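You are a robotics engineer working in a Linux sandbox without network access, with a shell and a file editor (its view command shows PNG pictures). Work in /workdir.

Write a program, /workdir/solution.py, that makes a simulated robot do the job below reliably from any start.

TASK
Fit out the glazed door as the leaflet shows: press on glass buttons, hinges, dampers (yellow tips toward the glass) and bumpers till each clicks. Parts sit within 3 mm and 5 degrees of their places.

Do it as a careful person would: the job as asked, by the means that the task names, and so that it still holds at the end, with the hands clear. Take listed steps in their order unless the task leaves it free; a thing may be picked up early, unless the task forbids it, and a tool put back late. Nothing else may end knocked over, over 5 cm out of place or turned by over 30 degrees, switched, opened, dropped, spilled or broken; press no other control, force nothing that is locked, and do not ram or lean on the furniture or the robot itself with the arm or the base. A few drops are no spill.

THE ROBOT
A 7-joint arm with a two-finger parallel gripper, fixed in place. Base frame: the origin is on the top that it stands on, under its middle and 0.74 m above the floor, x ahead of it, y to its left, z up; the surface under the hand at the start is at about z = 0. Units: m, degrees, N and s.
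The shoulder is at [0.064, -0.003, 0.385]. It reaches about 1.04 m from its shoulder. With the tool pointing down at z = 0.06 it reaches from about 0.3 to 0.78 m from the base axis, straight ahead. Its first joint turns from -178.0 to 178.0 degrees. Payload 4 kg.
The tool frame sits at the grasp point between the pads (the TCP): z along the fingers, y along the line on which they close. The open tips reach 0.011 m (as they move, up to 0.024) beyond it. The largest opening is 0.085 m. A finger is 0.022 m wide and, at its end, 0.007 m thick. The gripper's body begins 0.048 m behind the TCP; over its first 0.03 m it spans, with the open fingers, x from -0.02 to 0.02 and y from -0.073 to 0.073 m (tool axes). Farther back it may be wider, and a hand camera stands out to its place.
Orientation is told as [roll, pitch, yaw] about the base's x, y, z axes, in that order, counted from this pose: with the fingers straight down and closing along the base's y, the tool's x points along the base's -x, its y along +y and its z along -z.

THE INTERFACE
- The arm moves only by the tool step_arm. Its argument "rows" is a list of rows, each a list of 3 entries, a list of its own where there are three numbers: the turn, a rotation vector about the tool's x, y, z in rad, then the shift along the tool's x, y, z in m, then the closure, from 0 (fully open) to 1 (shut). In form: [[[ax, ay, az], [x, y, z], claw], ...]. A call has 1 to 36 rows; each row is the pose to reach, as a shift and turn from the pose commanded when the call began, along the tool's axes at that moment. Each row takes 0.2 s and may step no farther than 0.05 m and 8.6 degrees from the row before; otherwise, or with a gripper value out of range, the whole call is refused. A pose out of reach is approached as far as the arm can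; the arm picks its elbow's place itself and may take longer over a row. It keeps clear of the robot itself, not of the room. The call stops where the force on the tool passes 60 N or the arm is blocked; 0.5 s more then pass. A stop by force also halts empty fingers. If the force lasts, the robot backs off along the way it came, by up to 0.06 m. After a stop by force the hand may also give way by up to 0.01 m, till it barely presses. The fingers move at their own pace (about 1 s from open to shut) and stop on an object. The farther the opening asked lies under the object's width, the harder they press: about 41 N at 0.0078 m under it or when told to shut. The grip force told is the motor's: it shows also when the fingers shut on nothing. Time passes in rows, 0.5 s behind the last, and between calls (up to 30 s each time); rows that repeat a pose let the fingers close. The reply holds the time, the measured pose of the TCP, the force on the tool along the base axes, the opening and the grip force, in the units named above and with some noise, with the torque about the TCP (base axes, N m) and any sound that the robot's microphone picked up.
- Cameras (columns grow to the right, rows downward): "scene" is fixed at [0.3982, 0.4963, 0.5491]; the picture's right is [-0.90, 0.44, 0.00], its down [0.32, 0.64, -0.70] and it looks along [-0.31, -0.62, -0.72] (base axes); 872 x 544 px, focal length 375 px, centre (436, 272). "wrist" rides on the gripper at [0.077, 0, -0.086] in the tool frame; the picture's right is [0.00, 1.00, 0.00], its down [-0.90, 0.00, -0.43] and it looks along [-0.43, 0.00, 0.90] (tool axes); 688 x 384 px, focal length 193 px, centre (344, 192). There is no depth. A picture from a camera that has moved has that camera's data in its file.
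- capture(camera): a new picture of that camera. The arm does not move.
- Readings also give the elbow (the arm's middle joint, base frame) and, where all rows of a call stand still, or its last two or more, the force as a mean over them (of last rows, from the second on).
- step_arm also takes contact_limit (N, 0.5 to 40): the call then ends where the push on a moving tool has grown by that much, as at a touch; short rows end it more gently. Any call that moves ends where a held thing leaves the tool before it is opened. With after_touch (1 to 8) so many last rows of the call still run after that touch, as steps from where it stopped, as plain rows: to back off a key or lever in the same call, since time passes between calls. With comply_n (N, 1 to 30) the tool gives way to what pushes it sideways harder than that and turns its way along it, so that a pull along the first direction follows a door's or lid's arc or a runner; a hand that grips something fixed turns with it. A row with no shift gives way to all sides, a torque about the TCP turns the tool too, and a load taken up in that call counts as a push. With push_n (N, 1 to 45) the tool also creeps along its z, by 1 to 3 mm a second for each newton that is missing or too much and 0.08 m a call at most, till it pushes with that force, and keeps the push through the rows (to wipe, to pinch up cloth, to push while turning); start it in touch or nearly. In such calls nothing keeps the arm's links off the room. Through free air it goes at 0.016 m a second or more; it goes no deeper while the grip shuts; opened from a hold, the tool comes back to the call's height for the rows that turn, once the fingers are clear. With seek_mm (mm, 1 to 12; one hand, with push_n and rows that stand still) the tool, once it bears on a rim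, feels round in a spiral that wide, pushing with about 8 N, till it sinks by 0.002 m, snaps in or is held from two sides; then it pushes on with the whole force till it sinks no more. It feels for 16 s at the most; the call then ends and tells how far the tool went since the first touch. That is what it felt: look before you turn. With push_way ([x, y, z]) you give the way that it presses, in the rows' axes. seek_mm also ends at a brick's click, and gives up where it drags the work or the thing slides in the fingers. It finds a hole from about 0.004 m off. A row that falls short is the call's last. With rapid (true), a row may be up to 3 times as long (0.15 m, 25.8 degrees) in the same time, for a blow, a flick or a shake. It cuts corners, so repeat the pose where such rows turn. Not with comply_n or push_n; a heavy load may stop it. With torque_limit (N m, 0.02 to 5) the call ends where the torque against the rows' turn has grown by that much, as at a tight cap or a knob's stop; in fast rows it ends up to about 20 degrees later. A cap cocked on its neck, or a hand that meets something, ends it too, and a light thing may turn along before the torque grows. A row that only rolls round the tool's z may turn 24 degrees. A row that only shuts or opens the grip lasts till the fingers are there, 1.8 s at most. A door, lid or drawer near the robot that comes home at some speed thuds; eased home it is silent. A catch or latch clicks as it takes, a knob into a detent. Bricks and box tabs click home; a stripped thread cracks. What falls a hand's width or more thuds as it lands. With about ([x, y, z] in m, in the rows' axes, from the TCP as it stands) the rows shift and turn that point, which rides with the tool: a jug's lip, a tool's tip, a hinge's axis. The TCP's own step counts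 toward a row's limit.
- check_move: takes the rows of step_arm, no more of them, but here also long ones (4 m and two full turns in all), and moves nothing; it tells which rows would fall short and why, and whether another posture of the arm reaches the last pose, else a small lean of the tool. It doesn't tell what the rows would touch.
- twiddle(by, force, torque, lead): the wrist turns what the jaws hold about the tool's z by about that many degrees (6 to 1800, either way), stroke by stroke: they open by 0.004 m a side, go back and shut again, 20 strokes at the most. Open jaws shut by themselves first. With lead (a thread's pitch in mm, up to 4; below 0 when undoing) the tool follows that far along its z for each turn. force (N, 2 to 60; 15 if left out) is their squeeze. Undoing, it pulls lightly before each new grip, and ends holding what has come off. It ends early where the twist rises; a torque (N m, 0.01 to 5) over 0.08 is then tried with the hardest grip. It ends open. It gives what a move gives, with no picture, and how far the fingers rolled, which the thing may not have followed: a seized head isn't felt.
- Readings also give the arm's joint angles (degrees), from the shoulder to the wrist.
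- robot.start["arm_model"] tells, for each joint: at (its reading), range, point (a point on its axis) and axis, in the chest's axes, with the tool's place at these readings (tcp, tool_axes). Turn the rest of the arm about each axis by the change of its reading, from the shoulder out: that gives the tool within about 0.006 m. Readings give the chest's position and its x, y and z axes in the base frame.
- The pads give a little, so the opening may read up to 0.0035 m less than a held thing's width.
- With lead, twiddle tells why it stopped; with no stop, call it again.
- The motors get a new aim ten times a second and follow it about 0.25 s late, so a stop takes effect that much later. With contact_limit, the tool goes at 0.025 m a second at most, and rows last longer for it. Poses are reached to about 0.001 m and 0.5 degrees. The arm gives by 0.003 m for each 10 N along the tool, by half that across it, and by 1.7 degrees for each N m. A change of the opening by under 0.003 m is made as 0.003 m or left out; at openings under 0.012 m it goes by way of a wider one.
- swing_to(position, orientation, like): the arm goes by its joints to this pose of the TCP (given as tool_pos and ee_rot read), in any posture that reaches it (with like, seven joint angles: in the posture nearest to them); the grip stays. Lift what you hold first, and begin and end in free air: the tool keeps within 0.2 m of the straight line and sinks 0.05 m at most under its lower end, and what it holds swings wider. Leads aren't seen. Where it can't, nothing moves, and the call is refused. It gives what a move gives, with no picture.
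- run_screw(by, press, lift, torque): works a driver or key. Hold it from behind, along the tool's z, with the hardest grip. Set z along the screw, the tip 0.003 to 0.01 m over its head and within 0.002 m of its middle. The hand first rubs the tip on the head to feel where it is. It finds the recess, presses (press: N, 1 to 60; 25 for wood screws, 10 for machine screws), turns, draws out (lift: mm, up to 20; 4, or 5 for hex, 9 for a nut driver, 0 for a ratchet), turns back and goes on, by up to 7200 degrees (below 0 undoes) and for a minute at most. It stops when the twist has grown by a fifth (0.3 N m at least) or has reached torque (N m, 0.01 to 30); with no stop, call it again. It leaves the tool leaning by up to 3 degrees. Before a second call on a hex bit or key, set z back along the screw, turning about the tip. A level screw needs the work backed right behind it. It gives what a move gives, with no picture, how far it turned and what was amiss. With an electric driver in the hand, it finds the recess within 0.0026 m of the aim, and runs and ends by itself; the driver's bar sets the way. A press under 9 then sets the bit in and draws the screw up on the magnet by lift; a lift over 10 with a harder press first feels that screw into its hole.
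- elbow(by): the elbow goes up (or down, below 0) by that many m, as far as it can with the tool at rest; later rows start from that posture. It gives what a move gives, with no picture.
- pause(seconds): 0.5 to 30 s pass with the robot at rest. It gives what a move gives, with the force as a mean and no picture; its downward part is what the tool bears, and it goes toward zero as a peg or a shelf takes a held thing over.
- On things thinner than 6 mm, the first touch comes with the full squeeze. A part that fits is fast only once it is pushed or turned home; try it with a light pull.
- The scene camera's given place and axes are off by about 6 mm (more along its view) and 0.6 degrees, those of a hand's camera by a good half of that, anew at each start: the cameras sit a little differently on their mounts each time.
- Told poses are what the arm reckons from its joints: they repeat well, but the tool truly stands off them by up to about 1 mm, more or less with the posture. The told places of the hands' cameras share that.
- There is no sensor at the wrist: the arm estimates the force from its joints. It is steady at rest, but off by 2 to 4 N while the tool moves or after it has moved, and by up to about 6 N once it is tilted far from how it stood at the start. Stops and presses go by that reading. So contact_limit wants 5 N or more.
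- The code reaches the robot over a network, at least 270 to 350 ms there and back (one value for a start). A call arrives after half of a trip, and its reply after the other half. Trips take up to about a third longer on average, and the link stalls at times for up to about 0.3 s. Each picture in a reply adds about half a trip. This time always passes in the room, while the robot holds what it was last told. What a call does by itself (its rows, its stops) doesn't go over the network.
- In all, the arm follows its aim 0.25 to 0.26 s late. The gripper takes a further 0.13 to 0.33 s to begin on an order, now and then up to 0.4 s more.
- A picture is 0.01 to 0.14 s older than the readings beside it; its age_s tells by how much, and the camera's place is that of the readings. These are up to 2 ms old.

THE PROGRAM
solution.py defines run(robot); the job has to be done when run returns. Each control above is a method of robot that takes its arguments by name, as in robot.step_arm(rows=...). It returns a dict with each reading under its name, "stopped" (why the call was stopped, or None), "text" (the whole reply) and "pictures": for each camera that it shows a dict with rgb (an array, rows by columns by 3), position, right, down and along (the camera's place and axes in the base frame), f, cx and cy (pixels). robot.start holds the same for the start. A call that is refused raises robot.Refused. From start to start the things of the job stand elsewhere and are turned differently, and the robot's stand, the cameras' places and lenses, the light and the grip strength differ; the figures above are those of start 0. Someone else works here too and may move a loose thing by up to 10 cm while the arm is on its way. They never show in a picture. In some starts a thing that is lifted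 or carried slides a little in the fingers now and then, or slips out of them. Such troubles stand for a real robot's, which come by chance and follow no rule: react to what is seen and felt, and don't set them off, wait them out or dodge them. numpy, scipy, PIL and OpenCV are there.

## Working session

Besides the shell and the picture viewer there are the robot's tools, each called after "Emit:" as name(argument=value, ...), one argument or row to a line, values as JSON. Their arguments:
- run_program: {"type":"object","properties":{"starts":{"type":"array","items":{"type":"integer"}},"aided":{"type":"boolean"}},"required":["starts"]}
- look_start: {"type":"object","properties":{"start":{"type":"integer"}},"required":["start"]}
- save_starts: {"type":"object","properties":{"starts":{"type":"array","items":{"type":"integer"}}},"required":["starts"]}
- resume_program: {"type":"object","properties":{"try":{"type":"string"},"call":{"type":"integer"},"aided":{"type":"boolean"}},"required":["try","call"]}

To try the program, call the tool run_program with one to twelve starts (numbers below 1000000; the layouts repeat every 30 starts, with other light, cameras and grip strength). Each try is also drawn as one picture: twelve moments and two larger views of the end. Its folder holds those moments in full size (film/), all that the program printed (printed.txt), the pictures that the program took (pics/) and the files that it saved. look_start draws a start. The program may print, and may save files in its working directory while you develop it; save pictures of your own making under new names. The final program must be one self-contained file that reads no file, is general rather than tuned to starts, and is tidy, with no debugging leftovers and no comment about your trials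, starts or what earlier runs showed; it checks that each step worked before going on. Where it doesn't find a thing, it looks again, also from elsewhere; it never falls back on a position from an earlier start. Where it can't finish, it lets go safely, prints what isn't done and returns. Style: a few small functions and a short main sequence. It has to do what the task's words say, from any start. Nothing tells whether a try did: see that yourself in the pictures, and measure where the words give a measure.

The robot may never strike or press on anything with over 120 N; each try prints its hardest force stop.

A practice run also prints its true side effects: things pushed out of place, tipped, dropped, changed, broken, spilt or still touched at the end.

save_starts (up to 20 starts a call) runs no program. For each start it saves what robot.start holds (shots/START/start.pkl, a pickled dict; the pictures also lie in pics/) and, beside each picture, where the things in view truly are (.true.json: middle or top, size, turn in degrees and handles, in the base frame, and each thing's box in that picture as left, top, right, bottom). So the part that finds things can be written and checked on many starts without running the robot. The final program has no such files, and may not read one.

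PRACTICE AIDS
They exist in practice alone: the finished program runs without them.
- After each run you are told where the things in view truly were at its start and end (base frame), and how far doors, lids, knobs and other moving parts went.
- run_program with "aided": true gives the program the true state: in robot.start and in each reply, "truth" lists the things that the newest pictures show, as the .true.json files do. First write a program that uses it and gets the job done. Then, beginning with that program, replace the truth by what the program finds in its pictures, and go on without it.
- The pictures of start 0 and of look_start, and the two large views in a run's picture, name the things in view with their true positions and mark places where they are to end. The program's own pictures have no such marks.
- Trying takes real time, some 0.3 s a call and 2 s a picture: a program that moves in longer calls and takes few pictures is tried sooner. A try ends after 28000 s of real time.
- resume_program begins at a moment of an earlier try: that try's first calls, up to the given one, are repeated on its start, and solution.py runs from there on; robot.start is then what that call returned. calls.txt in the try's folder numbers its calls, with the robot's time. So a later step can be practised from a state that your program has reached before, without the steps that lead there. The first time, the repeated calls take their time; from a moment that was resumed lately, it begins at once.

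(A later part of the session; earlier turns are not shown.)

```bash
cd /workdir && cat src/c_view.py src/e_look.py
```

```text
# ---------------------------------------------------------------- pictures

class View:
    """One picture with its camera; mount is the correction of the camera's told pose."""

    def __init__(self, picture, mount=np.zeros(6), hand=None, opening=OPEN):
        self.rgb, self.focal, self.hand = picture["rgb"], picture["f"], hand
        self.centre = np.array([picture["cx"], picture["cy"]]) - 0.5
        self.told = shift(picture["position"])
        self.told[:3, :3] = Rotation.from_matrix(np.array([picture[k] for k in ("right", "down", "along")]).T).as_matrix()
        self.pose = self.told @ nudge(mount)
        self.tone = np.log(cv2.GaussianBlur(self.rgb.astype(np.float32), (0, 0), 0.6) + 6)
        self.free = np.ones(self.rgb.shape[:2], np.float32)
        if hand is not None:
            self.cover_hand(opening / 2 / MM)
        self.linear, self.blurs = np.dstack([cv2.GaussianBlur(self.rgb.astype(np.float32), (0, 0), 0.5), self.free]), {}

    def blurred(self, span):
        """The tones, blurred for edges of that width, with the mask of what the hand leaves free."""
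        if span not in self.blurs:
            self.blurs[span] = np.dstack([cv2.GaussianBlur(self.tone, (0, 0), 0.45 * span), self.free])
        return self.blurs[span]

    def cover_hand(self, half):
        back = max(0.0, 2 * half - 30) ** 2 / 230
        hulls = [list(product((-21, 21), (-42, 42), (-100, -76)))]
        for side in (-1, 1):
            hulls.append(list(product((-11.5, 11.5), (side * (half - 0.5), side * (half + 9)), (0.5 - back, -40 - back))))
            knuckle = list(product((-15, 15), (side * (half + 1), side * (half + 20)), (-36 - back,)))
            hulls.append(knuckle + list(product((-21, 21), (side * 6, side * 76), (-96,))))
            hulls.append(knuckle + list(product((-16, 16), (side * (half + 38),), (-52 - back, -96))))
        for hull in hulls:
            self.paint(hull, 0)
        if half < 14:
            self.paint(list(product((-11, 11), (-half + 0.5, half - 0.5), (5, -34))), 1)

    def paint(self, corners, value):
        pixels = self.project(carry(self.hand, np.array(corners) * MM)).astype(np.float32)
        cv2.fillConvexPoly(self.free, np.round(cv2.convexHull(pixels)).astype(np.int32), value)

    def project(self, points, pose=None):
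        pose = self.pose if pose is None else pose
        local = (points - origin(pose)) @ pose[:3, :3]
        return local[..., :2] / np.maximum(local[..., 2:], 0.01) * self.focal + self.centre

    def ray(self, pixels):
        slope = (np.asarray(pixels, float) - self.centre) / self.focal
        return unit(slope @ self.pose[:3, :2].T + self.pose[:3, 2])

    def ground(self, pixels, height):
        ray = self.ray(pixels)
        return origin(self.pose) + ray * (height - self.pose[2, 3]) / np.minimum(ray[..., 2:], -0.01)

    def flat(self, image, frame, size, cell):
        """The image as seen square on to the frame's x-y plane: rows follow y, columns x."""
        x, y = (np.arange(-round(s / cell / 2), round(s / cell / 2) + 1) * cell for s in size)
        points = carry(frame, np.stack([*np.meshgrid(x, y), np.zeros((len(y), len(x)))], -1))
        return sample(image, self.project(points))


def sample(image, pixels):
    """Bilinear values of the image at the pixels; zero outside."""
    places = np.clip(pixels, -9, 9999).astype(np.float32).reshape(-1, 2)
    count = len(places)
    places = np.pad(places, ((0, 1024 - count % 1024), (0, 0))).reshape(-1, 1024, 2)
    values = cv2.remap(image, places, None, cv2.INTER_LINEAR)
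    return values.reshape((-1,) + image.shape[2:])[:count].reshape(pixels.shape[:-1] + image.shape[2:])


def ramp(value, low, high):
    return np.clip((value - low) / (high - low), 0, 1)


# ---------------------------------------------------------------- the door

DOOR_TOP = 0.034
BUTTON_HOLES = [(x, y) for x in (0.14, -0.14) for y in (0.045, -0.045)]
CUP_HOLES = [(0.115, -0.1175), (-0.115, -0.1175)]
BUMPER_HOLES = [(0.17, 0.12), (-0.17, 0.12)]
SMALL_HOLES = ([(x, y, 0.005) for x, y in BUTTON_HOLES] + [(x, y, 0.008) for x, y in BUMPER_HOLES]
               + [(x + side, y + 0.0095, 0.008) for x, y in CUP_HOLES for side in (-0.0225, 0.0225)])


def door_boxes(door, leaflet):
    """The bench, the door in its jig, and what stands behind it: the leaflet, the wall and things along the wall."""
    bench = door @ shift(0, 0, -DOOR_TOP)
    spans = [((-1500, 1500), (-1000, 1000), (-100, 0)), ((-212, 212), (-212, 162), (0, 12.5)),
             ((-190, 190), (-140, 140), (0, 34.5)), ((-208, 208), (-32, 32), (0, 30)), ((-42, 42), (-160, 160), (0, 30)),
             ((94, 136), (-196, -170), (0, 38.5)), ((-136, -94), (-196, -170), (0, 38.5)),
             ((-1500, 1500), (390, 600), (0, 2000)), ((-800, -560), (255, 400), (0, 200)), ((540, 800), (230, 400), (0, 80))]
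    return [box(*span, bench) for span in spans] + [box((-224, 224), (-4, 100), (0, 320), door @ leaflet @ turn("x", -27))]


def spot_door(views):
    """A rough pose of the door's top: its frame is greener than the jig, and the label on its hinge side is blue."""
    cell, centre = 0.005, shift(0.35, 0, DOOR_TOP)
    seen, hues = 0, 0
    for view in views:
        r, g, b = cv2.split(view.tone)
        layers = view.flat(cv2.merge([view.free * (view.tone.max(-1) > 3.7), g - r, b - r]), centre, (1.2, 1.6), cell)
        weight, hue = layers[..., :1], layers[..., 1:]
        around = cv2.blur(weight * hue, (15, 15)) / (cv2.blur(weight, (15, 15))[..., None] + 1e-3)
        seen, hues = seen + weight, hues + weight * np.tanh((hue - around) / (0.08, 0.5))
    green, blue = cv2.split((hues / np.maximum(seen, 1)).astype(np.float32))
    points = np.stack([*np.meshgrid(*[np.arange(-54, 55) * cell] * 2), np.zeros((109, 109))], -1)
    best = (-1, None)
    for yaw in np.arange(0, 360, 1.5):
        x, y, _ = np.moveaxis(carry(turn("z", -yaw), points), -1, 0)
        beyond = np.maximum(np.abs(x) - 0.19, np.abs(y) - 0.14)
        rim = -np.clip(beyond / cell, -1, 1) * (np.abs(beyond) < 0.02) / 1800
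        label = ((np.abs(x) < 0.025) & (np.abs(y + 0.112) < 0.015)) / 200
        score = cv2.filter2D(green, -1, rim.astype(np.float32)) + cv2.filter2D(blue, -1, label.astype(np.float32))
        row, column = np.unravel_index(score.argmax(), score.shape)
        place = shift((column - score.shape[1] // 2) * cell, (row - score.shape[0] // 2) * cell, 0)
        best = max(best, (score.max(), centre @ place @ turn("z", yaw)), key=lambda entry: entry[0])
    return best[1]


def spot_leaflet(views, door):
    """The middle of the leaflet's foot in the door's frame: the line behind the jig at which the bench gives way to white card."""
    def best(feet, half):
        across, along = grid(np.array([-5, -2, 2, 5]) * MM, np.arange(-half, half + MM, 0.01))
        score = 0
        for view in views:
            pixels = view.project(carry(door @ feet, origin(shift(along, across, 0)))).reshape(len(feet), 4, -1, 2)
            blue, free = sample(view.tone[..., 2], pixels), sample(view.free, pixels)
            score = score + ((np.tanh(blue[:, 2:].mean(1) - blue[:, :2].mean(1)) - 0.2) * (free.min(1) > 0.95)).sum(1)
        return feet[np.argmax(score)]

    y, yaw = grid(np.arange(0.178, 0.225, MM), np.arange(-6, 6.1, 0.5))
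    foot = best(shift(0, y, -DOOR_TOP) @ turn("z", yaw), 0.12)
    return best(foot @ shift(np.arange(-0.12, 0.121, 0.002), 0, 0), 0.205)


def spot_hole(view, frame, diameter, radius):
    """The pixel of the middle of a dark hole that lies within the radius of the frame's origin, or None."""
    cell, size = 0.25 * MM, 2 * radius + 2 * diameter
    green, free = (view.flat(layer, frame, (size, size), cell) for layer in (view.rgb[..., 1].astype(np.float32), view.free))
    paint = np.percentile(green, 70)
    labels, count = ndimage.label(green < 0.62 * paint)
    for k in range(1, count + 1):
        blob = labels == k
        around = ndimage.binary_dilation(blob, iterations=6)
        if not 0.55 < blob.sum() * cell ** 2 / (np.pi / 4 * diameter ** 2) < 1.3 or free[around].min() < 1:
            continue
        rim = np.median(green[around & ~ndimage.binary_dilation(blob, iterations=4)])
        if rim < 0.75 * paint:
            continue
        weight = ramp(green, 0.85 * rim, 0.45 * paint)
        y, x = (np.array(ndimage.center_of_mass(weight * around)) - len(green) // 2) * cell
        if np.hypot(x, y) < radius:
            return view.project(origin(frame @ shift(x, y, 0)))
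    return None


def gauge_door(views, door, radius):
    """The door's pose and the camera's mount that best explain where the small holes appear."""
    sights = [(view, np.array([x, y, 0]), spot_hole(view, door @ shift(x, y, 0), diameter, radius))
              for view in views for x, y, diameter in SMALL_HOLES]
    sights = [sight for sight in sights if sight[2] is not None]
    if len(sights) < 12:
        raise Trouble("too few of the door's holes were seen")
    spread = np.array([0.004] * 3 + [0.007] * 3 + [0.02, 0.02, 0.002, 0.1])

    def moved(x):
        return door @ nudge(np.r_[x[6:9], 0, 0, x[9]])

    def misses(x):
        pose, mount = moved(x), nudge(x[:6])
        return np.concatenate([view.project(carry(pose, hole[None])[0], view.told @ mount) - pixel
                               for view, hole, pixel in sights] + [0.3 * x / spread])

    fit = least_squares(misses, np.zeros(10), x_scale=spread, loss="soft_l1", f_scale=0.5)
    return moved(fit.x), fit.x[:6]


# ---------------------------------------------------------------- looking

CLOSE_SPOTS = [(0.06, 0.06, 0.055), (0.06, -0.06, 0.055), (-0.015, 0, 0.055)]
DOOR_LOOKS = [((0.13, -0.08, 0), (0, -1), 0), ((0.15, 0.07, 0), (1, 0), 0), ((0, 0.04, 0.08), (0, 1), 0),
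              ((-0.15, 0.07, 0), (-1, 1), 15), ((-0.13, -0.08, 0), (0, 1), 30)]


def attitudes(leans, yaw_step):
    """Hand orientations that lean by the given angles in all directions, and each one's lean."""
    lean, toward, yaw = grid(leans, np.arange(0, 360, 45), np.arange(0, 360, yaw_step))
    keep = (lean > 0) | (toward == 0)
    lean, toward, yaw = lean[keep], toward[keep], yaw[keep]
    return turn("z", toward) @ turn("y", lean) @ turn("z", yaw - toward) @ DOWN, lean


class Bench:
    """What is known of the door and the things around it, and the ways to look at them."""

    def __init__(self, arm):
        self.arm, self.mount, self.door, self.lookout, self.skew = arm, np.zeros(6), None, None, None
        self.leaflet, self.boards, self.loose, self.done, self.bad_grasps = shift(0, 0.18, -DOOR_TOP), [], [], [], []

    def on_table(self, x, y):
        """The pose on the table at these door coordinates."""
        return self.door @ shift(x, y, -DOOR_TOP)

    def floors(self):
        return door_boxes(self.door, self.leaflet) + self.boards

    def fitted(self):
        return [Part(kind, self.door @ seat, 1) for kind, seat in self.done]

    def known(self):
        return [part for part in self.loose if sure(part)] + self.fitted()

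    def boxes(self, room=0):
        """All that is in the way, with so much room kept beside the jig and the boards."""
        parts = [each for part in self.known() for each in part.kind.shape.boxes(part.pose)]
        return grown(self.floors(), np.array([room, room, 0])) + grown(parts, 0.001)

    def picture(self):
        picture = self.arm.robot.capture(camera="wrist")["pictures"]["wrist"]
        return View(picture, self.mount, self.arm.pose, self.arm.width)

    def plan_look(self, target, spots, heading=None, leans=(0, 15, 30, 45)):
        """A way for the hand to have the target at each of the spots of its own frame in turn."""
        turned, lean = attitudes(leans, 20)
        back = np.array([0, 0.025, 0.05])
        paths = shift(target) @ turned[:, None, None] @ shift(0, 0, -back)[:, None] @ shift(-np.array(spots))
        cost = lean[:, None] / 20 + back * 40
        if heading is not None:
            cost = cost + angle(turned[:, :3, 0], heading)[:, None] / 20
        return self.arm.choose(paths.reshape(-1, len(spots), 4, 4), cost.ravel(), OPEN, grown(self.boxes() + STAND, 0.015))

    def pictures(self, way):
        self.arm.travel(way, self.boxes())
        if self.arm.closure:
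            self.arm.grip(OPEN)
        views = []
        for pose in way.poses:
            self.arm.move(pose, rest=2)
            views.append(self.picture())
        return views

    def look(self, *aim):
        return self.pictures(self.plan_look(*aim))

    def find_door(self):
        """Finds the door from above, then gauges it and the hand's camera by the door's small holes."""
        start = self.arm.robot.start["pictures"]
        far, near = [View(start["scene"]), View(start["wrist"], hand=self.arm.pose)], []
        for height in (0.15, 0.24, 0.2):
            try:
                self.door = spot_door(far + near)
                near += self.look(origin(self.door), [(0.02, 0, height)], -self.door[:3, 1])
                self.door = spot_door(near)
                for place, heading, lean in DOOR_LOOKS:
                    near += self.look(origin(self.door @ shift(*place)), [(0.05, 0, height - 0.1)],
                                      self.door[:3, :2] @ heading, range(lean, 50, 15))
                door, mount = gauge_door(near, self.door, 0.014)
                for view in near:
                    view.pose = view.told @ nudge(mount)
                self.door, self.mount = gauge_door(near, door, 0.003)
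                self.leaflet = spot_leaflet(near, self.door)
                self.lookout = self.plan_look(origin(self.door), [(0.02, 0, 0.15)], -self.door[:3, 1])
                self.skew = inverse(find_board(self.pictures(self.lookout), DOOR, self.door)) @ self.door
                return
            except Trouble as trouble:
                print(f"Looking again: {trouble}.")
        raise Trouble("the door was not found")

    def follow_door(self):
        """Keeps track of the door, which may shift under a push, by its outline from one and the same viewpoint."""
        self.door = find_board(self.pictures(self.lookout), DOOR, self.door) @ self.skew

    def within(self, points, everywhere):
        """Which points are on the open bench: beside the jig, or anywhere that a part may fall."""
        x, y, _ = np.moveaxis(carry(inverse(self.door), points.reshape(-1, 3)), -1, 0)
        inside = (np.abs(x) < 0.68 + 0.06 * everywhere) & (y > -0.38 - 0.1 * everywhere) & (y < 0.26 + 0.04 * everywhere)
        return inside & ((np.abs(x) > 0.212) | (y < -0.212) | everywhere) & (distance(points[..., :2], (0.06, 0)) > 0.09)

    def scan(self, wanted, reach):
        """Pictures that between them show all of the bench that is wanted, from no farther than the reach."""
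        cells, views = origin(self.on_table(*grid(np.arange(-0.72, 0.73, 0.04), np.arange(-0.46, 0.3, 0.04)))), []
        cells = cells[wanted(cells) & (distance(cells, 0) < 0.86) & (clearance(cells[:, None] + 0.08 * UP, 0, STAND) > 0)]
        while len(cells):
            crowd = (distance(cells[:, None], cells) < 0.13).sum(1)
            target = cells[np.argmax(crowd - 25 * distance(cells[:, :2], self.arm.pose[:2, 3]))]
            left = distance(cells, target) > 0.06
            try:
                views += self.look(target, [(0.08, 0, reach - 0.19)])
                clear = cv2.erode(views[-1].free, np.ones((31, 31)), borderValue=0)
                left &= (sample(clear, views[-1].project(cells)) < 1) | (distance(cells, origin(views[-1].pose)) > reach)
            except Trouble:
                pass
            cells = cells[left]
        return views

    def survey(self, everywhere):
        """Finds the boards and the loose parts."""
        allowed = partial(self.within, everywhere=everywhere)
        views = self.scan(allowed, 0.35)
        self.boards, self.loose = [], []
        for shape, x in ((PEG_BLOCK, 0.325), (HINGE_BOARD, -0.335)):
            self.boards += grown(shape.boxes(find_board(views, shape, self.on_table(x, -0.075))), np.array([0.001, 0.001, 0]))
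        for kind in (BUTTON, DAMPER, HINGE, BUMPER):
            wanted = sum(each is kind for each, _ in SEATS) - sum(each is kind for each, _ in self.done)
            self.loose += find_parts(views, kind, wanted, self.floors(), self.known(), allowed) if wanted else []

    def search(self, kind, centre):
        """Likely parts of that kind in ever wider rings round the centre."""
        def ring(points, inner, outer):
            span = distance(points[..., :2], centre[:2])
            return self.within(points, True) & (span >= inner) & (span < outer)

        views = []
        for inner, outer in ((0, 0.13), (0.13, 0.26)):
            views += self.scan(partial(ring, inner=inner, outer=outer), 0.32)
            yield from find_parts(views, kind, 1, self.floors(), self.known(), partial(ring, inner=0, outer=outer + 0.04))[:2]

    def guesses(self, kind):
        """Where to look for a part: where one was last seen, round about there, and at last anywhere."""
        for part in [part for part in self.loose if part.kind is kind][:4]:
            yield part
            if sure(part):
                yield from self.search(kind, middle(part))
        self.survey(True)
        yield from [part for part in self.loose if part.kind is kind][:4]

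    def examine(self, guess):
        """The part at or near the guess, as seen from close by; the guess leaves the list of loose parts."""
        try:
            views = self.look(middle(guess), CLOSE_SPOTS)
        except Trouble:
            return guess._replace(score=0)
        self.loose = [part for part in self.loose if part is not guess]
        found = find_parts(views, guess.kind, 1, self.floors(), self.known(),
                           lambda place: distance(place[:2], middle(guess)[:2]) < 0.06)
        guess = next(filter(sure, found), guess)
        return fit_part(views, guess.kind, mark(guess), self.floors(), guess.pose)

    def locate(self, kind):
        """A loose part of that kind: the first that is plainly one, else the likeliest."""
        seen = []
        for guess in self.guesses(kind):
            if sure(guess) or not overlaps(guess, seen + self.known()):
                part = self.examine(guess)
                seen += [] if overlaps(part, self.fitted()) else [part]
                if any(map(sure, seen)):
                    break
        best = max(seen, key=lambda part: part.score, default=None)
        if best is None or best.score < 0.7 * kind.trust:
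            raise Trouble(f"no {kind.name} was found")
        self.loose = [part for part in self.loose if not overlaps(part, [best])]
        return settled(best)
```

```bash
cd /workdir && cat src/d_parts.py
```

```text
# ---------------------------------------------------------------- the parts' shapes

WHITE, RED, YELLOW, GREY, STEEL, DARK, WOOD, GREEN = np.array([
    (-0.5, 0, 2.5), (8, -8, 0), (1, 1, -2), (-5, 0, 5), (-2, -1, 3.5), (-2, -2, 1), (3, 3, -4.5), (-6, 6, 0)], np.float32)
FREE, LYING, FLAT = (0.01, 0.01, 0.01, 0.3, 0.3, 0.3), (0.01, 0.01, 2e-4, 0.005, 0.005, 0.3), (0.01, 0.01, 1e-5, 1e-5, 1e-5, 0.3)


def slab(x, y, z):
    return np.array(list(product(x, y, z)), float)


def lathe(*profile):
    """The corners of a round solid about z, from pairs of radius and height."""
    around = np.radians(np.arange(0, 360, 15))
    return np.array([(r * np.cos(a), r * np.sin(a), z) for r, z in profile for a in around])


class Shape:
    """The edges of a few convex solids, each given by its corners in millimetres and by the way
    in which its colour differs from what is around it."""

    def __init__(self, *solids, spacing=3):
        edges, self.planes = [], []
        for index, (corners, paint) in enumerate(solids):
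            hull = ConvexHull(corners * MM)
            self.planes.append(np.unique(hull.equations.round(6), axis=0))
            for face, k in product(range(hull.nsimplex), range(3)):
                normals = hull.equations[[face, hull.neighbors[face, k]], :3]
                a, b = hull.points[np.delete(hull.simplices[face], k)]
                if face < hull.neighbors[face, k] and angle(*normals) > 1:
                    count = int(np.ceil(distance(a, b) / (spacing * MM)))
                    edges += [(a + (b - a) * (n + 0.5) / count, (b - a) / count, normals, paint, index) for n in range(count)]
        self.points, self.runs, self.normals, self.paints, self.owners = map(np.array, zip(*edges))
        self.sharp = angle(self.normals[:, 0], self.normals[:, 1]) > 48
        self.corners = np.concatenate([corners for corners, _ in solids]) * MM
        self.sunk = -1
        self.blocks = [box(*zip(corners.min(0), corners.max(0))) for corners, _ in solids]
        self.middle = (self.corners.min(0) + self.corners.max(0)) / 2

    def seated(self):
        """The shape without what lies below its seat."""
        shape = copy(self)
        shape.sunk = -0.1 * MM
        return shape

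    def boxes(self, pose):
        return [(pose @ place, half) for place, half in self.blocks]

    def outline(self, view, pose):
        """The visible edges: their places, outward directions in the picture, weights, and expected steps in tone."""
        rays = origin(inverse(pose) @ view.pose) - self.points
        facing = (self.normals * rays[:, None]).sum(-1) > 0
        shown = np.flatnonzero(((facing[:, 0] != facing[:, 1]) | facing[:, 0] & self.sharp) & (self.points[:, 2] > self.sunk))
        points, rays, paints = self.points[shown], unit(rays[shown]), self.paints[shown]
        keep, alone = np.ones((2, len(shown)), bool)
        for index, planes in enumerate(self.planes):
            rate = rays @ planes[:, :3].T + 1e-9
            reach = -(points @ planes[:, :3].T + planes[:, 3] - 2e-5) / rate
            near, far = np.where(rate < 0, reach, -9).max(1), np.where(rate > 0, reach, 9).min(1)
            meets = (near < far) & (self.owners[shown] != index)
            keep &= ~(meets & (far > 0.3 * MM))
            alone &= ~(meets & (paints == self.paints[self.owners == index][0]).all(1))
        shown, alone = shown[keep], alone[keep]
        points, normals, facing = self.points[shown], self.normals[shown], facing[shown]
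        crease = facing.all(1, keepdims=True)
        across = normals[:, 1] + np.where(crease, -1, 1) * normals[:, 0]
        pixels = view.project(carry(pose, np.array([points, points + self.runs[shown], points + across * MM])))
        along = pixels[1] - pixels[0]
        outward = unit(along[:, ::-1] * (1, -1))
        outward *= np.sign((outward * (pixels[2] - pixels[0])).sum(1, keepdims=True))
        light = np.clip(normals @ pose[2, :3], 0, 1) * facing
        shading = light[:, :1] - light[:, 1:]
        weights = np.linalg.norm(along, axis=1) * (np.where(alone & ~crease[:, 0], 0.6, 0.06) + 0.6 * np.abs(shading[:, 0]))
        return carry(pose, points), outward, weights, np.where(crease, 1.5 * shading, self.paints[shown] * alone[:, None])


def contrast(tones, paints):
    """How much each spot looks like the expected edge, from the tones on its four sides: up to one, and zero by chance."""
    step = tones[0] - tones[1]
    across, along = (step ** 2).sum(-1), ((tones[2] - tones[3]) ** 2).sum(-1)
    return 0.85 * (across - along) / (across + along + 0.01) + 0.15 * np.tanh((step * paints).sum(-1))


def evidence(views, shape, pose, offsets, span):
    """How well the shape's edges fit the pictures, for each offset of the pose; span is the edges' blur in pixels."""
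    total, weight = 0, 1e-6
    for view in views:
        points, outward, weights, paints = shape.outline(view, pose)
        every = slice(None, None, 1 + len(points) // 60 if len(offsets) > 1 else 1)
        pixels, outward = view.project(points[every] + offsets[:, None]), outward[every] * span
        along = outward[:, ::-1] * (1, -1)
        tones = sample(view.blurred(span), pixels + np.array([-outward, outward, -along, along])[:, None])
        seen = weights[every] / weights[every].sum() * (np.minimum(tones[0, ..., 3], tones[1, ..., 3]) > 0.95)
        total = total + (seen * contrast(tones[..., :3], paints[every])).sum(-1)
        weight = weight + np.maximum(seen.sum(-1), 0.75)
    return total / weight


def refine(views, shape, pose, spread=FREE, axes=np.eye(4), reaches=(5, 4, 3, 2, 2, 1.5, 1.5)):
    """Moves the pose till its edges lie on those in the pictures. The spread tells how freely it may
    shift along and turn about the given axes."""
    moves, gone = np.diag(spread), np.zeros(6)
    for reach in reaches:
        pivot = pose @ shift(shape.middle)
        pivot[:3, :3] = axes[:3, :3]
        trials = pivot @ nudge(moves * 1e-3) @ inverse(pivot)
        steps = np.arange(-reach, reach + 0.1, 0.25)
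        rates, misses, trust = [], [], []
        for view in views:
            points, outward, weights, paints = shape.outline(view, pose)
            pixels = view.project(points)
            line = pixels + np.r_[steps, steps[-1] + 0.25 * np.arange(1, 7)][:, None, None] * outward - 0.75 * outward
            values = sample(view.linear, line)
            level = values[..., :3].mean(0) + 6
            change = (values[:-6, :, :3] - values[6:, :, :3]) / level
            strength = np.linalg.norm(change, axis=-1) + 0.5 * (change * paints).sum(-1)
            strength = np.maximum(strength, 0) * (np.minimum(values[:-6, :, 3], values[6:, :, 3]) > 0.95)
            best = (strength * np.exp(-(steps[:, None] / reach) ** 2)).argmax(0)
            peak = strength ** 4 * (np.abs(steps[:, None] - steps[best]) < 0.8) + 1e-12
            strength = strength[best, np.arange(len(best))]
            misses.append(steps @ peak / peak.sum(0))
            rates.append(((view.project(carry(trials, points)) - pixels) * outward).sum(-1).T * 1e3)
            trust.append(weights * strength ** 2 / (strength ** 2 + 0.02) * 0.5)
        rates, misses, trust = (np.concatenate(each) for each in (rates, misses, trust))
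        step = np.zeros(6)
        for _ in range(4):
            weighted = rates.T * trust / (1 + ((misses - rates @ step) / (0.35 * reach)) ** 2)
            step = np.linalg.solve(weighted @ rates + np.eye(6), weighted @ misses - gone)
        gone = gone + step
        pose = pivot @ nudge(step @ moves) @ inverse(pivot) @ pose
    return pose


def rests(*pairs):
    """The ways in which a part can lie, from pairs of pitch and roll; upright comes first."""
    return np.array([turn("x", pitch) @ turn("y", roll) for pitch, roll in pairs])


def pinch_across(frame, width, length, height, play=PLAY, give=0.0035, turns=False):
    """A way to hold a part: across the frame's x, on a patch so long along its y and so high along its z.
    The fingers come with that play and may close by the give below the width. A pinch that turns may be
    taken from any side of a round part."""
    patch = np.stack(grid([0], np.linspace(-0.5, 0.5, 3) * length, np.linspace(-0.5, 0.5, 9) * height), -1)
    return Pinch(frame, carry(frame, patch), width, width + play, width - give, turns)


Pinch = namedtuple("Pinch", "frame patch width opening least turns")
Kind = namedtuple("Kind", "name shape round rests mark trust pinches depth slack press glides")
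Part = namedtuple("Part", "kind pose score")

WING = [(31, 5), (31, 14), (28, 17), (10, 18.5), (16, -3)]
BUTTON = Kind(
    "glass button", Shape((lathe((13, 0), (13, 8), (10, 10)), WHITE), (lathe((2.5, -10), (2.5, 0)), WHITE)),
    round=True, rests=rests((0, 0), (44, 0), (90, 0), (180, 0)), mark=(WHITE, 0.012, (0, 0, 8)), trust=0.55,
    pinches=[pinch_across(shift(0, 0, 0.004), 0.026, 0, 0.008, turns=True)],
    depth=0.010, slack=0.0045, press=(0, [(0, 0, 10)]), glides=(0, 0))
BUMPER = Kind(
    "bumper", Shape((lathe((7, 0), (7, 6), (4.5, 9)), RED), (lathe((3.1, -9), (3.9, -8), (3.9, 0)), RED), spacing=1.5),
    round=True, rests=rests((0, 0), (71, 0), (90, 0), (134, 0), (180, 0)), mark=(RED, 0.007, (0, 0, 1)), trust=0.45,
    pinches=[pinch_across(shift(0, 0, 0.003), 0.014, 0, 0.006, turns=True)],
    depth=0.009, slack=0.0045, press=(0, [(0, 0, 9)]), glides=(0, 0))
DAMPER = Kind(
    "damper", Shape((slab((-10.5, 10.5), (-19, 19), (0, 12)), GREY),
                    *[(slab((side * 8.5, side * 10.5), (-17, 17), (-7, 0)), GREY) for side in (-1, 1)],
                    (carry(turn("x", -90), lathe((4.7, 19), (4.7, 29.6))) + (0, 0, 8), YELLOW)),
    round=False, rests=rests((0, 0), (18, 0), (-18, 0), (0, 90), (0, -90), (90, 0), (0, 180)),
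    mark=(YELLOW, 0.005, (0, 25, 8)), trust=0.42,
    pinches=[pinch_across(shift(0, 0, 0.006), 0.022, 0.014, 0.012),
             pinch_across(shift(0, 0.016, 0.008), 0.022, 0.006, 0.008, play=0.0065)],
    depth=0.007, slack=0, press=(0, [(0, 0, 13), (0, 8, 13), (0, 15, 13)]), glides=(0, 0.003, -0.003, 0.006, -0.006))
HINGE = Kind(
    "hinge", Shape((lathe((17.4, -12), (17.4, 1)), STEEL), (slab((-8, 8), (-80.5, -24.5), (4, 18)), STEEL),
                   (slab((-3.5, 3.5), (-59.3, -36.3), (18, 18.05)), DARK),
                   *[(np.array([(side * x, y, z) for x, y in WING for z in (0, 1.5)]), STEEL) for side in (-1, 1)]),
    round=False, rests=rests((13, 0), (0, 0), (25, 0), (13, 25), (13, -25), (15, 90), (15, -90), (180, 0), (-159, 0)),
    mark=(STEEL, 0.016, (0, 4, 0)), trust=0.4,
    pinches=[pinch_across(shift(0, -0.036, 0.011), 0.016, 0.014, 0.014),
             pinch_across(shift(0, -0.029, 0.013), 0.016, 0.008, 0.01, play=0.0065)],
    depth=0.012, slack=0, press=(0.038, [(0, 6, 1.5)]), glides=(0, 0))
SEATS = ([(BUTTON, shift(x, y, 0)) for x, y in BUTTON_HOLES] + [(HINGE, shift(x, y, 0)) for x, y in CUP_HOLES]
         + [(DAMPER, shift(x, y - 0.0503, 0.018)) for x, y in CUP_HOLES] + [(BUMPER, shift(x, y, 0)) for x, y in BUMPER_HOLES])
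DOOR = Shape((slab((-190, 190), (-140, 140), (-19, 0)), GREEN), spacing=4)
PEG_BLOCK = Shape((slab((-55, 55), (-80, 80), (0, 18)), WOOD), spacing=8)
HINGE_BOARD = Shape((slab((-75, 75), (-110, 110), (0, 8)), WOOD), (slab((-70, 70), (-85, -65), (8, 24)), RED), spacing=8)


# ---------------------------------------------------------------- finding things

def floor_height(points, boxes):
    """The height of the highest low box under each point."""
    height = np.full(points.shape[:-1], -0.01)
    for pose, half in boxes:
        top = pose[2, 3] + half[2]
        if top < 0.045:
            over = (np.abs((points - origin(pose)) @ pose[:3, :2]) < half[:2]).all(-1)
            height = np.where(over, np.maximum(height, top), height)
    return height


def views_of(views, point, count):
    """The views that show the point best."""
    around = point + np.array([(0.02, 0, 0), (-0.02, 0, 0), (0, 0.02, 0), (0, -0.02, 0), (0, 0, 0)])
    rank = [(1 - sample(view.free, view.project(around)).mean() + distance(origin(view.pose), point), k)
            for k, view in enumerate(views) if sample(view.free, view.project(point)) > 0.5]
    return [views[k] for _, k in sorted(rank)[:count]]


def blobs(view, flatten, paint):
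    """How much each spot of the flattened view has more of the paint than the ring around it."""
    blurred, seen = cv2.split(cv2.GaussianBlur(flatten(np.dstack([view.tone @ paint, view.free])), (0, 0), 1.3))
    ring = [np.roll(np.where(seen > 0.98, blurred, -9), np.round([7 * np.cos(a), 7 * np.sin(a)]).astype(int), (0, 1))
            for a in np.radians(np.arange(0, 360, 30))]
    ring = np.sort(ring, 0)
    return (blurred - ring[-3]) * (seen > 0.98) * (ring[3] > -9)


def tangles(view, flatten):
    """How densely edges run in all directions round each spot of the flattened view; bare steel has no steady colour."""
    x, y = (cv2.Sobel(view.blurred(1.2)[..., :3], -1, *order) / 8 for order in ((1, 0), (0, 1)))
    moments = np.dstack([(x * x).sum(-1), (y * y).sum(-1), (x * y).sum(-1)])
    moments *= (cv2.erode(view.free, np.ones((7, 7)), borderValue=0) / (moments[..., 0] + moments[..., 1] + 0.005))[..., None]
    xx, yy, xy = cv2.split(cv2.GaussianBlur(flatten(cv2.GaussianBlur(moments, (0, 0), 2)), (0, 0), 2.8))
    return xx + yy - np.hypot(xx - yy, 2 * xy)


def seeds(view, kind, boxes):
    """Places in the view that look like the kind's mark, and how strongly."""
    paint, radius, _ = kind.mark
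    cell, level = radius / 3, shift(*view.ground(view.centre, 0.015))
    flatten = partial(view.flat, frame=level, size=(0.7, 0.7), cell=cell)
    strength = tangles(view, flatten) if kind is HINGE else blobs(view, flatten, paint)
    rows, columns = np.nonzero((strength > 0.25) & (strength == ndimage.maximum_filter(strength, 7)))
    pixels = view.project(carry(level, (np.c_[columns, rows, 0 * rows] - (len(strength) // 2, len(strength) // 2, 0)) * cell))
    places = view.ground(pixels, 0.012 + floor_height(view.ground(pixels, 0.025), boxes)[:, None])
    return [(value, place) for value, place in zip(strength[rows, columns], places)
            if distance(place, origin(view.pose)) < 0.42]


def starting_poses(views, shape, guesses, offsets, span, count):
    """The guesses that fit the views best, each moved by its best offset."""
    scores = np.array([evidence(views, shape, guess, offsets, span) for guess in guesses])
    return [shift(offsets[scores[k].argmax()]) @ guesses[k] for k in np.argsort(-scores.max(1))[:count]]


def match(views, shape, pose):
    return evidence(views, shape, pose, np.zeros((1, 3)), 1.2)[0]


def hues(views, pose, corners):
    """By how much red exceeds green, and green blue, at these corners in each view."""
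    tones = np.array([sample(view.tone, view.project(carry(pose, corners * MM))) for view in views])
    return tones[..., 0] - tones[..., 1], tones[..., 1] - tones[..., 2]


def tip_shown(views, pose):
    """How much of the tip of a damper in this pose is yellow."""
    _, yellow = hues(views, pose, carry(turn("x", -90), lathe((3.3, 21), (3.3, 28))) + (0, 0, 8))
    return ramp(yellow, 0.4, 0.7).mean()


def head_shown(views, pose):
    """How much of the head of a bumper in this pose is reddish brown."""
    red, yellow = hues(views, pose, lathe((5, 1), (5, 6)))
    return (ramp(red, 0.05, 0.25) * ramp(yellow, 0.9, 0.6)).mean()


def face_shown(views, pose):
    """How well the upper face of a button in this pose is as it should be: plain, or with the peg on it."""
    upright = pose[2, 2] > 0
    points = carry(pose, np.stack(grid(*[np.linspace(-4, 4, 7)] * 2, 10 if upright else -2), -1) * MM)
    tones = [sample(view.tone, view.project(points))[:, 1].reshape(7, 7) for view in views]
    rough = np.median([np.hypot(*np.gradient(tone)).max() for tone in tones])
    return 1 if abs(pose[2, 2]) < 0.9 else ramp(rough, 0.08, 0.03) if upright else ramp(rough, 0.03, 0.08)


def rate(views, kind, pose, boxes):
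    """How well a part in this pose explains the views, less what speaks against it; an upright peg may be in a hole."""
    def sunk(corners):
        return max(0, -clearance(carry(pose, corners), 0, boxes) - 0.0025)

    shape, doubt = kind.shape, 40 * sunk(kind.shape.corners)
    if kind.round and pose[2, 2] > 0.97 and pose[2, 3] > 0.012 and doubt > 0.1:
        shape, doubt = shape.seated(), 0.1 + 40 * sunk(shape.corners[shape.corners[:, 2] >= 0])
    shown = {BUTTON.name: face_shown, DAMPER.name: tip_shown, BUMPER.name: head_shown}.get(kind.name, lambda *_: 1)
    return match(views, shape, pose) * (0.5 + 0.5 * shown(views, pose)) - doubt


def fit_part(views, kind, place, boxes, hint=None):
    """The part of that kind whose mark is near the place. With a hint of its pose the views are close ones,
    which may show it in a pose that is not a rest."""
    shape, yaws = kind.shape, turn("z", np.arange(0, 360, 30 if kind.round else 15))
    turned = [rest[None] if kind.round and abs(rest[2, 2]) > 0.99 else yaws @ rest for rest in kind.rests]
    reach, count = (0.022, 9) if kind is HINGE else (0.007, 5)
    floors = floor_height(place + np.stack(grid(*[(-0.015, 0, 0.015)] * 2, [0]), -1), boxes)
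    heights = np.unique(np.r_[floors, max(floors.max() - kind.depth * kind.round, floors.min())].round(3))
    starts = []
    for guesses, levels in product(turned, [heights] if hint is None else heights):
        offsets = np.stack(grid(*[np.linspace(-reach, reach, count)] * 2, levels), -1)
        guesses = shift(place) @ guesses @ shift(-np.array(kind.mark[2]) * MM)
        guesses[:, 2, 3] -= carry(guesses, shape.corners)[..., 2].min(1)
        starts += starting_poses(views, shape, guesses, offsets, *(2, 1) if hint is None else (3, 2))
    poses = [refine(views, shape, pose, LYING) for pose in starts]
    parts = sorted((Part(kind, pose, rate(views, kind, pose, boxes)) for pose in poses), key=lambda part: -part.score)
    if hint is not None:
        poses = [refine(views, shape, pose) for pose in [hint] + [part.pose for part in parts[:5]]]
        parts += [Part(kind, pose, rate(views, kind, pose, boxes) - 0.04) for pose in poses]
    return max(parts, key=lambda part: part.score)


def sure(part):
    return part.score > part.kind.trust


def middle(part):
    return origin(part.pose @ shift(part.kind.shape.middle))


def mark(part):
    return origin(part.pose @ shift(np.array(part.kind.mark[2]) * MM))


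def settled(part):
    """The part, stood quite straight where it is nearly so."""
    if part.kind is HINGE or abs(part.pose[2, 2]) < np.cos(np.radians(9)):
        return part
    straighten = spin(np.cross(part.pose[:3, 2], UP * np.sign(part.pose[2, 2])))
    pivot = shift(origin(part.pose @ part.kind.pinches[0].frame))
    return part._replace(pose=pivot @ straighten @ inverse(pivot) @ part.pose)


def touches(part, points, margin):
    return clearance(np.reshape(points, (-1, 3)), margin, part.kind.shape.boxes(part.pose)) < 0


def overlaps(part, others):
    return any(touches(other, [mark(part), middle(part)], 0.002) for other in others)


def find_parts(views, kind, wanted, boxes, known, allowed):
    """The likely parts of that kind in the views, the surest first, leaving out those that are known."""
    tried, parts = [], []
    for _, place in sorted((seed for view in views for seed in seeds(view, kind, boxes)), key=lambda seed: -seed[0]):
        found = [part for part in parts if sure(part)]
        if len(tried) >= 25 or len(found) >= wanted:
            break
        showing = views_of(views, place, 2)
        if (showing and allowed(place) and not any(touches(part, place, 0.005) for part in found + known)
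                and all(distance(place[:2], other[:2]) > kind.mark[1] + 0.004 for other in tried)):
            tried.append(place)
            parts.append(fit_part(showing, kind, place, boxes))
    parts = sorted((part for part in parts if part.score > 0.7 * kind.trust), key=lambda part: -part.score)
    return [part for k, part in enumerate(parts) if not overlaps(part, parts[:k] + known)]


def find_board(views, shape, near):
    """The pose of a board that lies near the given pose."""
    offsets = np.stack(grid(*[np.arange(-0.11, 0.111, 0.0055)] * 2, [0]), -1)
    views = [view for view in views if distance(origin(view.pose)[:2], origin(near)[:2]) < 0.3] or views
    starts = starting_poses(views, shape, near @ turn("z", np.arange(-32, 33, 4)), offsets, 4, 4)
    return max((refine(views, shape, pose, FLAT) for pose in starts), key=lambda pose: match(views, shape, pose))
```

```bash
cd /workdir && cat debug.py sumlog.sh rs.py ed.py; cat held.py; ls runs | tail -20
```

```text
# ================================================================ practice only
import pickle,time
np.set_printoptions(precision=3,suppress=True,linewidth=220)
_T0=time.time(); _S={'pics':[],'ev':[],'truth':{},'tag':''}
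_N={'glass button':'glass button','bumper':'door bumper','hinge':'cup hinge','damper':'clip-on damper'}
_log=open('log.txt','w')
def _say(*a):
    print(f"[{_S['arm'].reply['time_s']:.0f} c{_S['calls']} r{time.time()-_T0:.0f}]",*a,file=_log,flush=True)
def _rel(a,b):
    d=inverse(a)@b; return np.r_[origin(d)*1e3,np.degrees(Rotation.from_matrix(d[:3,:3]).as_rotvec())].round(1)
def _true(kind,c):
    T=[t for t in _S.get('last',[]) if t['name']==_N[kind.name]]
    if not T: return ''
    t=min(T,key=lambda t:distance(t['centre'],c)); return f"err {((c-t['centre'])*1e3).round(1)} true tilt {t.get('tilt')} yaw {t['yaw']}"
def _wrap(owner,name,after=None,before=None):
    f=getattr(owner,name) if owner else globals()[name]
    def g(*a,**k):
        old=_S['tag']; _S['tag']=name; n=len(_S['pics'])
        if before: before(*a,**k)
        try: r=f(*a,**k)
        except Trouble as e:
            if not hasattr(e,'said'): e.said=1; _say('  !',name,e)
            raise
        finally: _S['tag']=old
        if after: after(r,*a,**k)
        return r
    setattr(owner,name,g) if owner else globals().__setitem__(name,g)
def _ev(what,kind,pose,n,**k): _S['ev'].append(dict(what=what,kind=kind.name,pose=pose,pics=list(range(len(_S['pics'])-n,len(_S['pics']))),t=_S['arm'].reply['time_s'],**k))
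class _Spy:
    def __init__(s,r): s.r=r; s.start=r.start; s.Refused=r.Refused
    def __getattr__(s,n):
        def f(**k):
            try: r=getattr(s.r,n)(**k)
            except s.r.Refused as e:
                _S['calls']+=1; _say('  refused',n,str(e)[:40],_S['arm'].joints.round(),np.round(k.get('like',0))); raise
            _S['calls']+=1
            if n=='capture':
                p=dict(r['pictures'][k['camera']]); p['rgb']=cv2.imencode('.jpg',p['rgb'],[cv2.IMWRITE_JPEG_QUALITY,97,cv2.IMWRITE_JPEG_SAMPLING_FACTOR,cv2.IMWRITE_JPEG_SAMPLING_FACTOR_444])[1]
                _S['pics'].append(dict(tag=_S['tag'],pic=p,hand=_S['arm'].pose,width=_S['arm'].width,truth=r.get('truth'),t=_S['arm'].reply['time_s'])); _S['last']=r.get('truth') or []
            if (r.get('heard') or r.get('stopped') and _S['tag']!='lower') and 'push_n' not in k: _say('   ',n,'heard',r.get('heard'),'stopped',str(r.get('stopped'))[:90],'w',r.get('grip_width'))
            return r
        return f
_tilt=lambda P:round(float(angle(P[:3,2],UP)))
_wrap(Bench,'find_door',lambda r,b:_say('door',origin(b.door),round(bearing(b.door[:3,0]),2),b.mount))
_brief=lambda L:[(p.kind.name[-6:],*(middle(p)[:2]*1e3).round().astype(int).tolist(),round(float(p.score),2)) for p in L]
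_wrap(Bench,'survey',lambda r,b,e:(_say('survey',_brief([p for p in b.loose if p.score>p.kind.trust*.9])),_S['ev'].append(dict(what='survey',boards=b.boards,loose=[(p.kind.name,p.pose,p.score) for p in b.loose],t=b.arm.reply['time_s']))))
_wrap(Bench,'scan',lambda r,b,w,reach:(_S['ev'].append(dict(what='scan',pics=list(range(len(_S['pics'])-len(r),len(_S['pics']))),t=b.arm.reply['time_s'],fitted=[(p.kind.name,p.pose) for p in b.fitted()])),reach<.34 and _say('  scan',len(r))))
_wrap(Bench,'locate')
_fp=fit_part
def fit_part(views,kind,place,boxes,hint=None):
    p=_fp(views,kind,place,boxes,hint)
    if hint is not None: _say('seen',kind.name,middle(p),'tilt',_tilt(p.pose),'score',round(p.score,2),_true(kind,middle(p))); _ev('seen',kind,p.pose,len(views),place=place,hint=hint,boxes=boxes)
    return p
def _plan(r,b,part,pinch,target,room,firm):
    _S['kind']=part.kind
    _S['ev'].append(dict(what='plan',kind=part.kind.name,pose=part.pose,target=tuple(target),boxes=b.boxes(),joints=b.arm.joints,ok=r.grip is not None))
    if r.grip is not None or target.floor>.02: _say('  plan','seat' if target.floor>.02 else f'table tilt {_tilt(target.goals[0])} w {pinch.width:.3f}',round(r.cost,1),'room',room,firm,*(() if r.grip is None else ('leans',round(lean_of(r.pick.poses[1])),round(lean_of(target.goals[0]@r.grip)),'grip',(origin(r.grip)*1e3).round(1))))
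_wrap(None,'plan_move',_plan)
def _near(r,v,p):
    _ev('near',p.kind,p.pose,1)
    if not r: _say('  near',r,evidence([v],p.kind.shape,p.pose,np.zeros((1,3)),1.2),_true(p.kind,middle(p)))
_wrap(None,'still_there',_near)
_wrap(None,'pick')
_wrap(None,'plan_drag',lambda r,b,p:_say('  DRAG',(origin(r.poses[4])-origin(r.poses[2]))*1e3,'lean',round(lean_of(r.poses[0]))))
_wrap(None,'drag',None,lambda b,p:_S.update(goal=p.pose))
def _ins(arm,kind,seat,way,plan):
    grip=plan.grip; _S['held']=inverse(grip); _S['goal']=way.poses[4]@inverse(grip); _S['goal'][2,3]=seat[2,3]
    _S['bench'].picture(); _ev('held',kind,arm.pose@inverse(grip),1,new=arm.pose@inverse(grip)); _say('  held w',arm.width,'top',round(_S['top'],3),_true(kind,carry(arm.pose@inverse(grip),kind.shape.middle[None])[0]),'my tilt',_tilt(arm.pose@inverse(grip)))
def _dl(b,kind,plan,seat): _S.update(top=0,held=inverse(plan.grip),goal=plan.target.goals[0])
_wrap(None,'deliver',None,_dl)
_wrap(None,'insert',None,_ins)
def _fd0(b): _S['door0']=b.door
def _fd(r,b):
    T=[t for t in _S.get('last',[]) if 'door' in t['name'] and 'bumper' not in t['name']]
    _say('  door moved',_rel(_S['door0'],b.door)[[0,1,5]],[(((origin(b.door)-t['centre'])*1e3).round(1)[:2].tolist(),round(float(bearing(b.door[:3,0])-t['yaw']+45)%90-45,2)) for t in T][:1])
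_wrap(Bench,'follow_door',_fd,_fd0)
_lg=let_go
def let_go(arm,width=None,**k):
    if _S['tag']=='pick': _say('  pick failed w',arm.width,'want',width,str(arm.reply['stopped'])[:30],origin(arm.pose),'F',arm.reply['force'],'T',arm.reply['wrist_torque'])
    _lg(arm,width,**k)
_stay=Arm.stay
def _pd(arm,rows=1,**k):
    z=arm.pose[2,3]; _stay(arm,rows,**k)
    if 'push_n' in k:
        q=arm.reply; _say('  push' if rows>1 else '  open',k['push_n'],k.get('seek_mm',''),'F',q['force'][2],'w',q['grip_width'],str(q['stopped'])[17:45],q.get('heard') or '',_rel(_S['goal'],arm.pose@_S['held']) if len(arm.load) else round((arm.pose[2,3]-z)*1e3,1))
Arm.stay=_pd
_wrap(None,'lower',lambda r,arm,h,l:_say('  lowered',_rel(_S['goal'],arm.pose@_S['held']) if len(arm.load) else '',str(arm.reply['stopped'])[:30]))
_wrap(None,'inspect',lambda r,b,kind,seat:(_ev('inspect',kind,r.pose,3,seat=seat),_say('  inspect',round(r.score,2),_rel(seat,r.pose),_true(kind,carry(seat,kind.shape.middle[None])[0]))))
for _n in('put_back','attempt'): _wrap(None,_n)
_wrap(None,'press',lambda r,*a:_say('  press',r))
_wrap(None,'install',lambda r,b,kind,seat:_say('DONE',kind.name))
_inst=install
def install(bench,kind,seat):
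    if kind.name in _SKIP: return
    _S['drops']=_DROP.get(kind.name,0)
    try: _inst(bench,kind,seat)
    except Trouble as e:
        if not(_SKIP or _DROP): raise
        _say('GAVE UP',e)
_sv=Bench.survey
def _svy(b,e):
    _S['sv']=_S.get('sv',0)+1
    if _S['sv']>_MAXSV: raise Trouble('survey budget')
    _sv(b,e)
Bench.survey=_svy
_rng=np.random.default_rng(int(time.time()))
_route=Arm.route
def _rt(arm,goal,boxes):
    c=_route(arm,goal,boxes)
    if len(arm.load):
        P=np.vstack([arm.joints,c]); S=np.concatenate([np.linspace(a,b,9) for a,b in zip(P,P[1:])]); _S['top']=origin(arm.hands(S))[:,2].max()
        if _S.get('drops') and _S['tag']=='deliver':
            _S['drops']-=1; k=int(_rng.uniform(.15,.9)*len(S))
            for j in c[:k//9]: arm.swing(j)
            arm.swing(S[k]); arm.load=NOTHING; _say('  TEST DROP at',origin(arm.pose)); arm.grip(arm.width+.006); arm.stay(3); raise Dropped('test drop')
    return c
Arm.route=_rt
_init=Bench.__init__
def _binit(s,arm): _init(s,arm); _S['arm']=arm; _S['bench']=s
Bench.__init__=_binit
_run=run
def run(robot):
    _S['calls']=0
    try: _run(_Spy(robot))
    finally:
        b=_S['bench']; pickle.dump(dict(pics=_S['pics'],ev=_S['ev'],door=b.door,mount=b.mount,leaflet=b.leaflet),open('data.pkl','wb')); print('fitted',len(b.done),'clicks',b.arm.clicks,'pops',b.arm.pops,'real',round(time.time()-_T0))
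# usage: sh sumlog.sh runs/033*   -> the notable lines
for d in "$@"; do echo "== $d"; grep -h "!\|pop\|thud\|refused\|near\|failed\|TEST\|GAVE\|scan\|survey\|table\|stopped [a-z]\|press False\|seat inf room 0$" $d/log.txt | grep -v "held thing left\|lowered" | cut -c1-${W:-170}; done
from dev import *
# rs.py run done_count t : appends a resume of the bench state to the debug build
d,n,T=sys.argv[1],int(sys.argv[2]),float(sys.argv[3])
D=run_data(d); sv=[e for e in D['ev'] if e['what']=='survey'][0]
leaf=D['leaflet'] if 'leaflet' in D else spot_leaflet([D['view'](k) for k in range(6)],D['door'])
e=min([e for e in D['ev'] if e['what']=='seen'],key=lambda e:abs(e['t']-T))
left={k.name for k,_ in SEATS[n:]}
loose=[(e['kind'],e['pose'],1.0)]+[l for l in sv['loose'] if l[0] in left and l[0]!=e['kind']]
st=dict(door=D['door'].tolist(),mount=D['mount'].tolist(),leaflet=leaf.tolist(),boards=[(p.tolist(),h.tolist()) for p,h in sv['boards']],loose=[(k,p.tolist(),float(s)) for k,p,s in loose])
open('solution.py','a').write(f'''
_ST={st!r}
def _run(robot):
    b=Bench(Arm(robot)); A=np.array; K={{k.name:k for k,_ in SEATS}}
    b.door,b.mount,b.leaflet=A(_ST['door']),A(_ST['mount']),A(_ST['leaflet']); b.boards=[(A(p),A(h)) for p,h in _ST['boards']]
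    b.loose=[Part(K[k],A(p),s) for k,p,s in _ST['loose']]; b.done=SEATS[:{n}]; b.arm.clicks={n}
    b.lookout=b.plan_look(origin(b.door),[(0.02,0,0.15)],-b.door[:3,1]); b.arm.closure=0.1
    b.skew=inverse(find_board(b.pictures(b.lookout),DOOR,b.door))@b.door
    try:
        for kind,seat in SEATS[{n}:{sys.argv[4] if len(sys.argv)>4 else n+1}]: install(b,kind,seat)
    except Trouble as e: print('stopped',e)
''')
def sub(f,a,b):
    f='/workdir/'+f; s=open(f).read(); assert s.count(a)==1,(f,s.count(a),a); open(f,'w').write(s.replace(a,b))
def between(f,a,b,new):
    f='/workdir/'+f; s=open(f).read(); i=s.index(a); j=s.index(b,i) if b else len(s); open(f,'w').write(s[:i]+new+s[j:])
from dev import *
out=[]
for r in sorted(glob.glob('runs/027*')+glob.glob('runs/03[37]*')+glob.glob('runs/04[2-9]*')+glob.glob('runs/05*')):
    try: D=pickle.load(open(r+'/data.pkl','rb'))
    except Exception: continue
    for e in D['ev']:
        if e['what']!='held': continue
        P=D['pics'][e['pics'][0]]; k=KN[e['kind']]; c=carry(e['pose'],k.shape.middle[None])[0]
        T=[t for t in P['truth'] or [] if KD.get(t['name']) is k and distance(t['centre'],c)<.03]
        out.append(dict(run=r[5:],t=e['t'],kind=e['kind'],pose=e['pose'],pic=P['pic'],hand=P['hand'],width=P['width'],mount=D['mount'],truth=T[0] if T else None,
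             bias=np.median([np.array(t['centre'])-origin(D['door'])+(0,0,.0095) for p in D['pics'] for t in p['truth'] or [] if t['name']=='glazed door'][:5],0)))
pickle.dump(out,open('held.pkl','wb'))
for o in out:
    k=KN[o['kind']]
    if o['truth']:
        d=np.array(o['truth']['centre'])-carry(o['pose'],k.shape.middle[None])[0]; h=d@o['hand'][:3,:3]*1e3
        if np.linalg.norm(d)>.003 or o['truth']['tilt']>3: print(o['run'],round(o['t']),o['kind'],'lean',round(lean_of(o['hand'])),'world',(d*1e3).round(1),'hand',h.round(1),'tilt',o['truth']['tilt'])
print(len(out),{k:sum(o['kind']==k for o in out) for k in KN})
033_start4
033_start7
033_start8
033_start9
034_start4
035_start4
036_start4
037_start10
038_start10
039_start10
040_start10
041_start10
042_start10
043_start15
043_start17
043_start28
043_start4
043_start8
043_start9
044_start17
```

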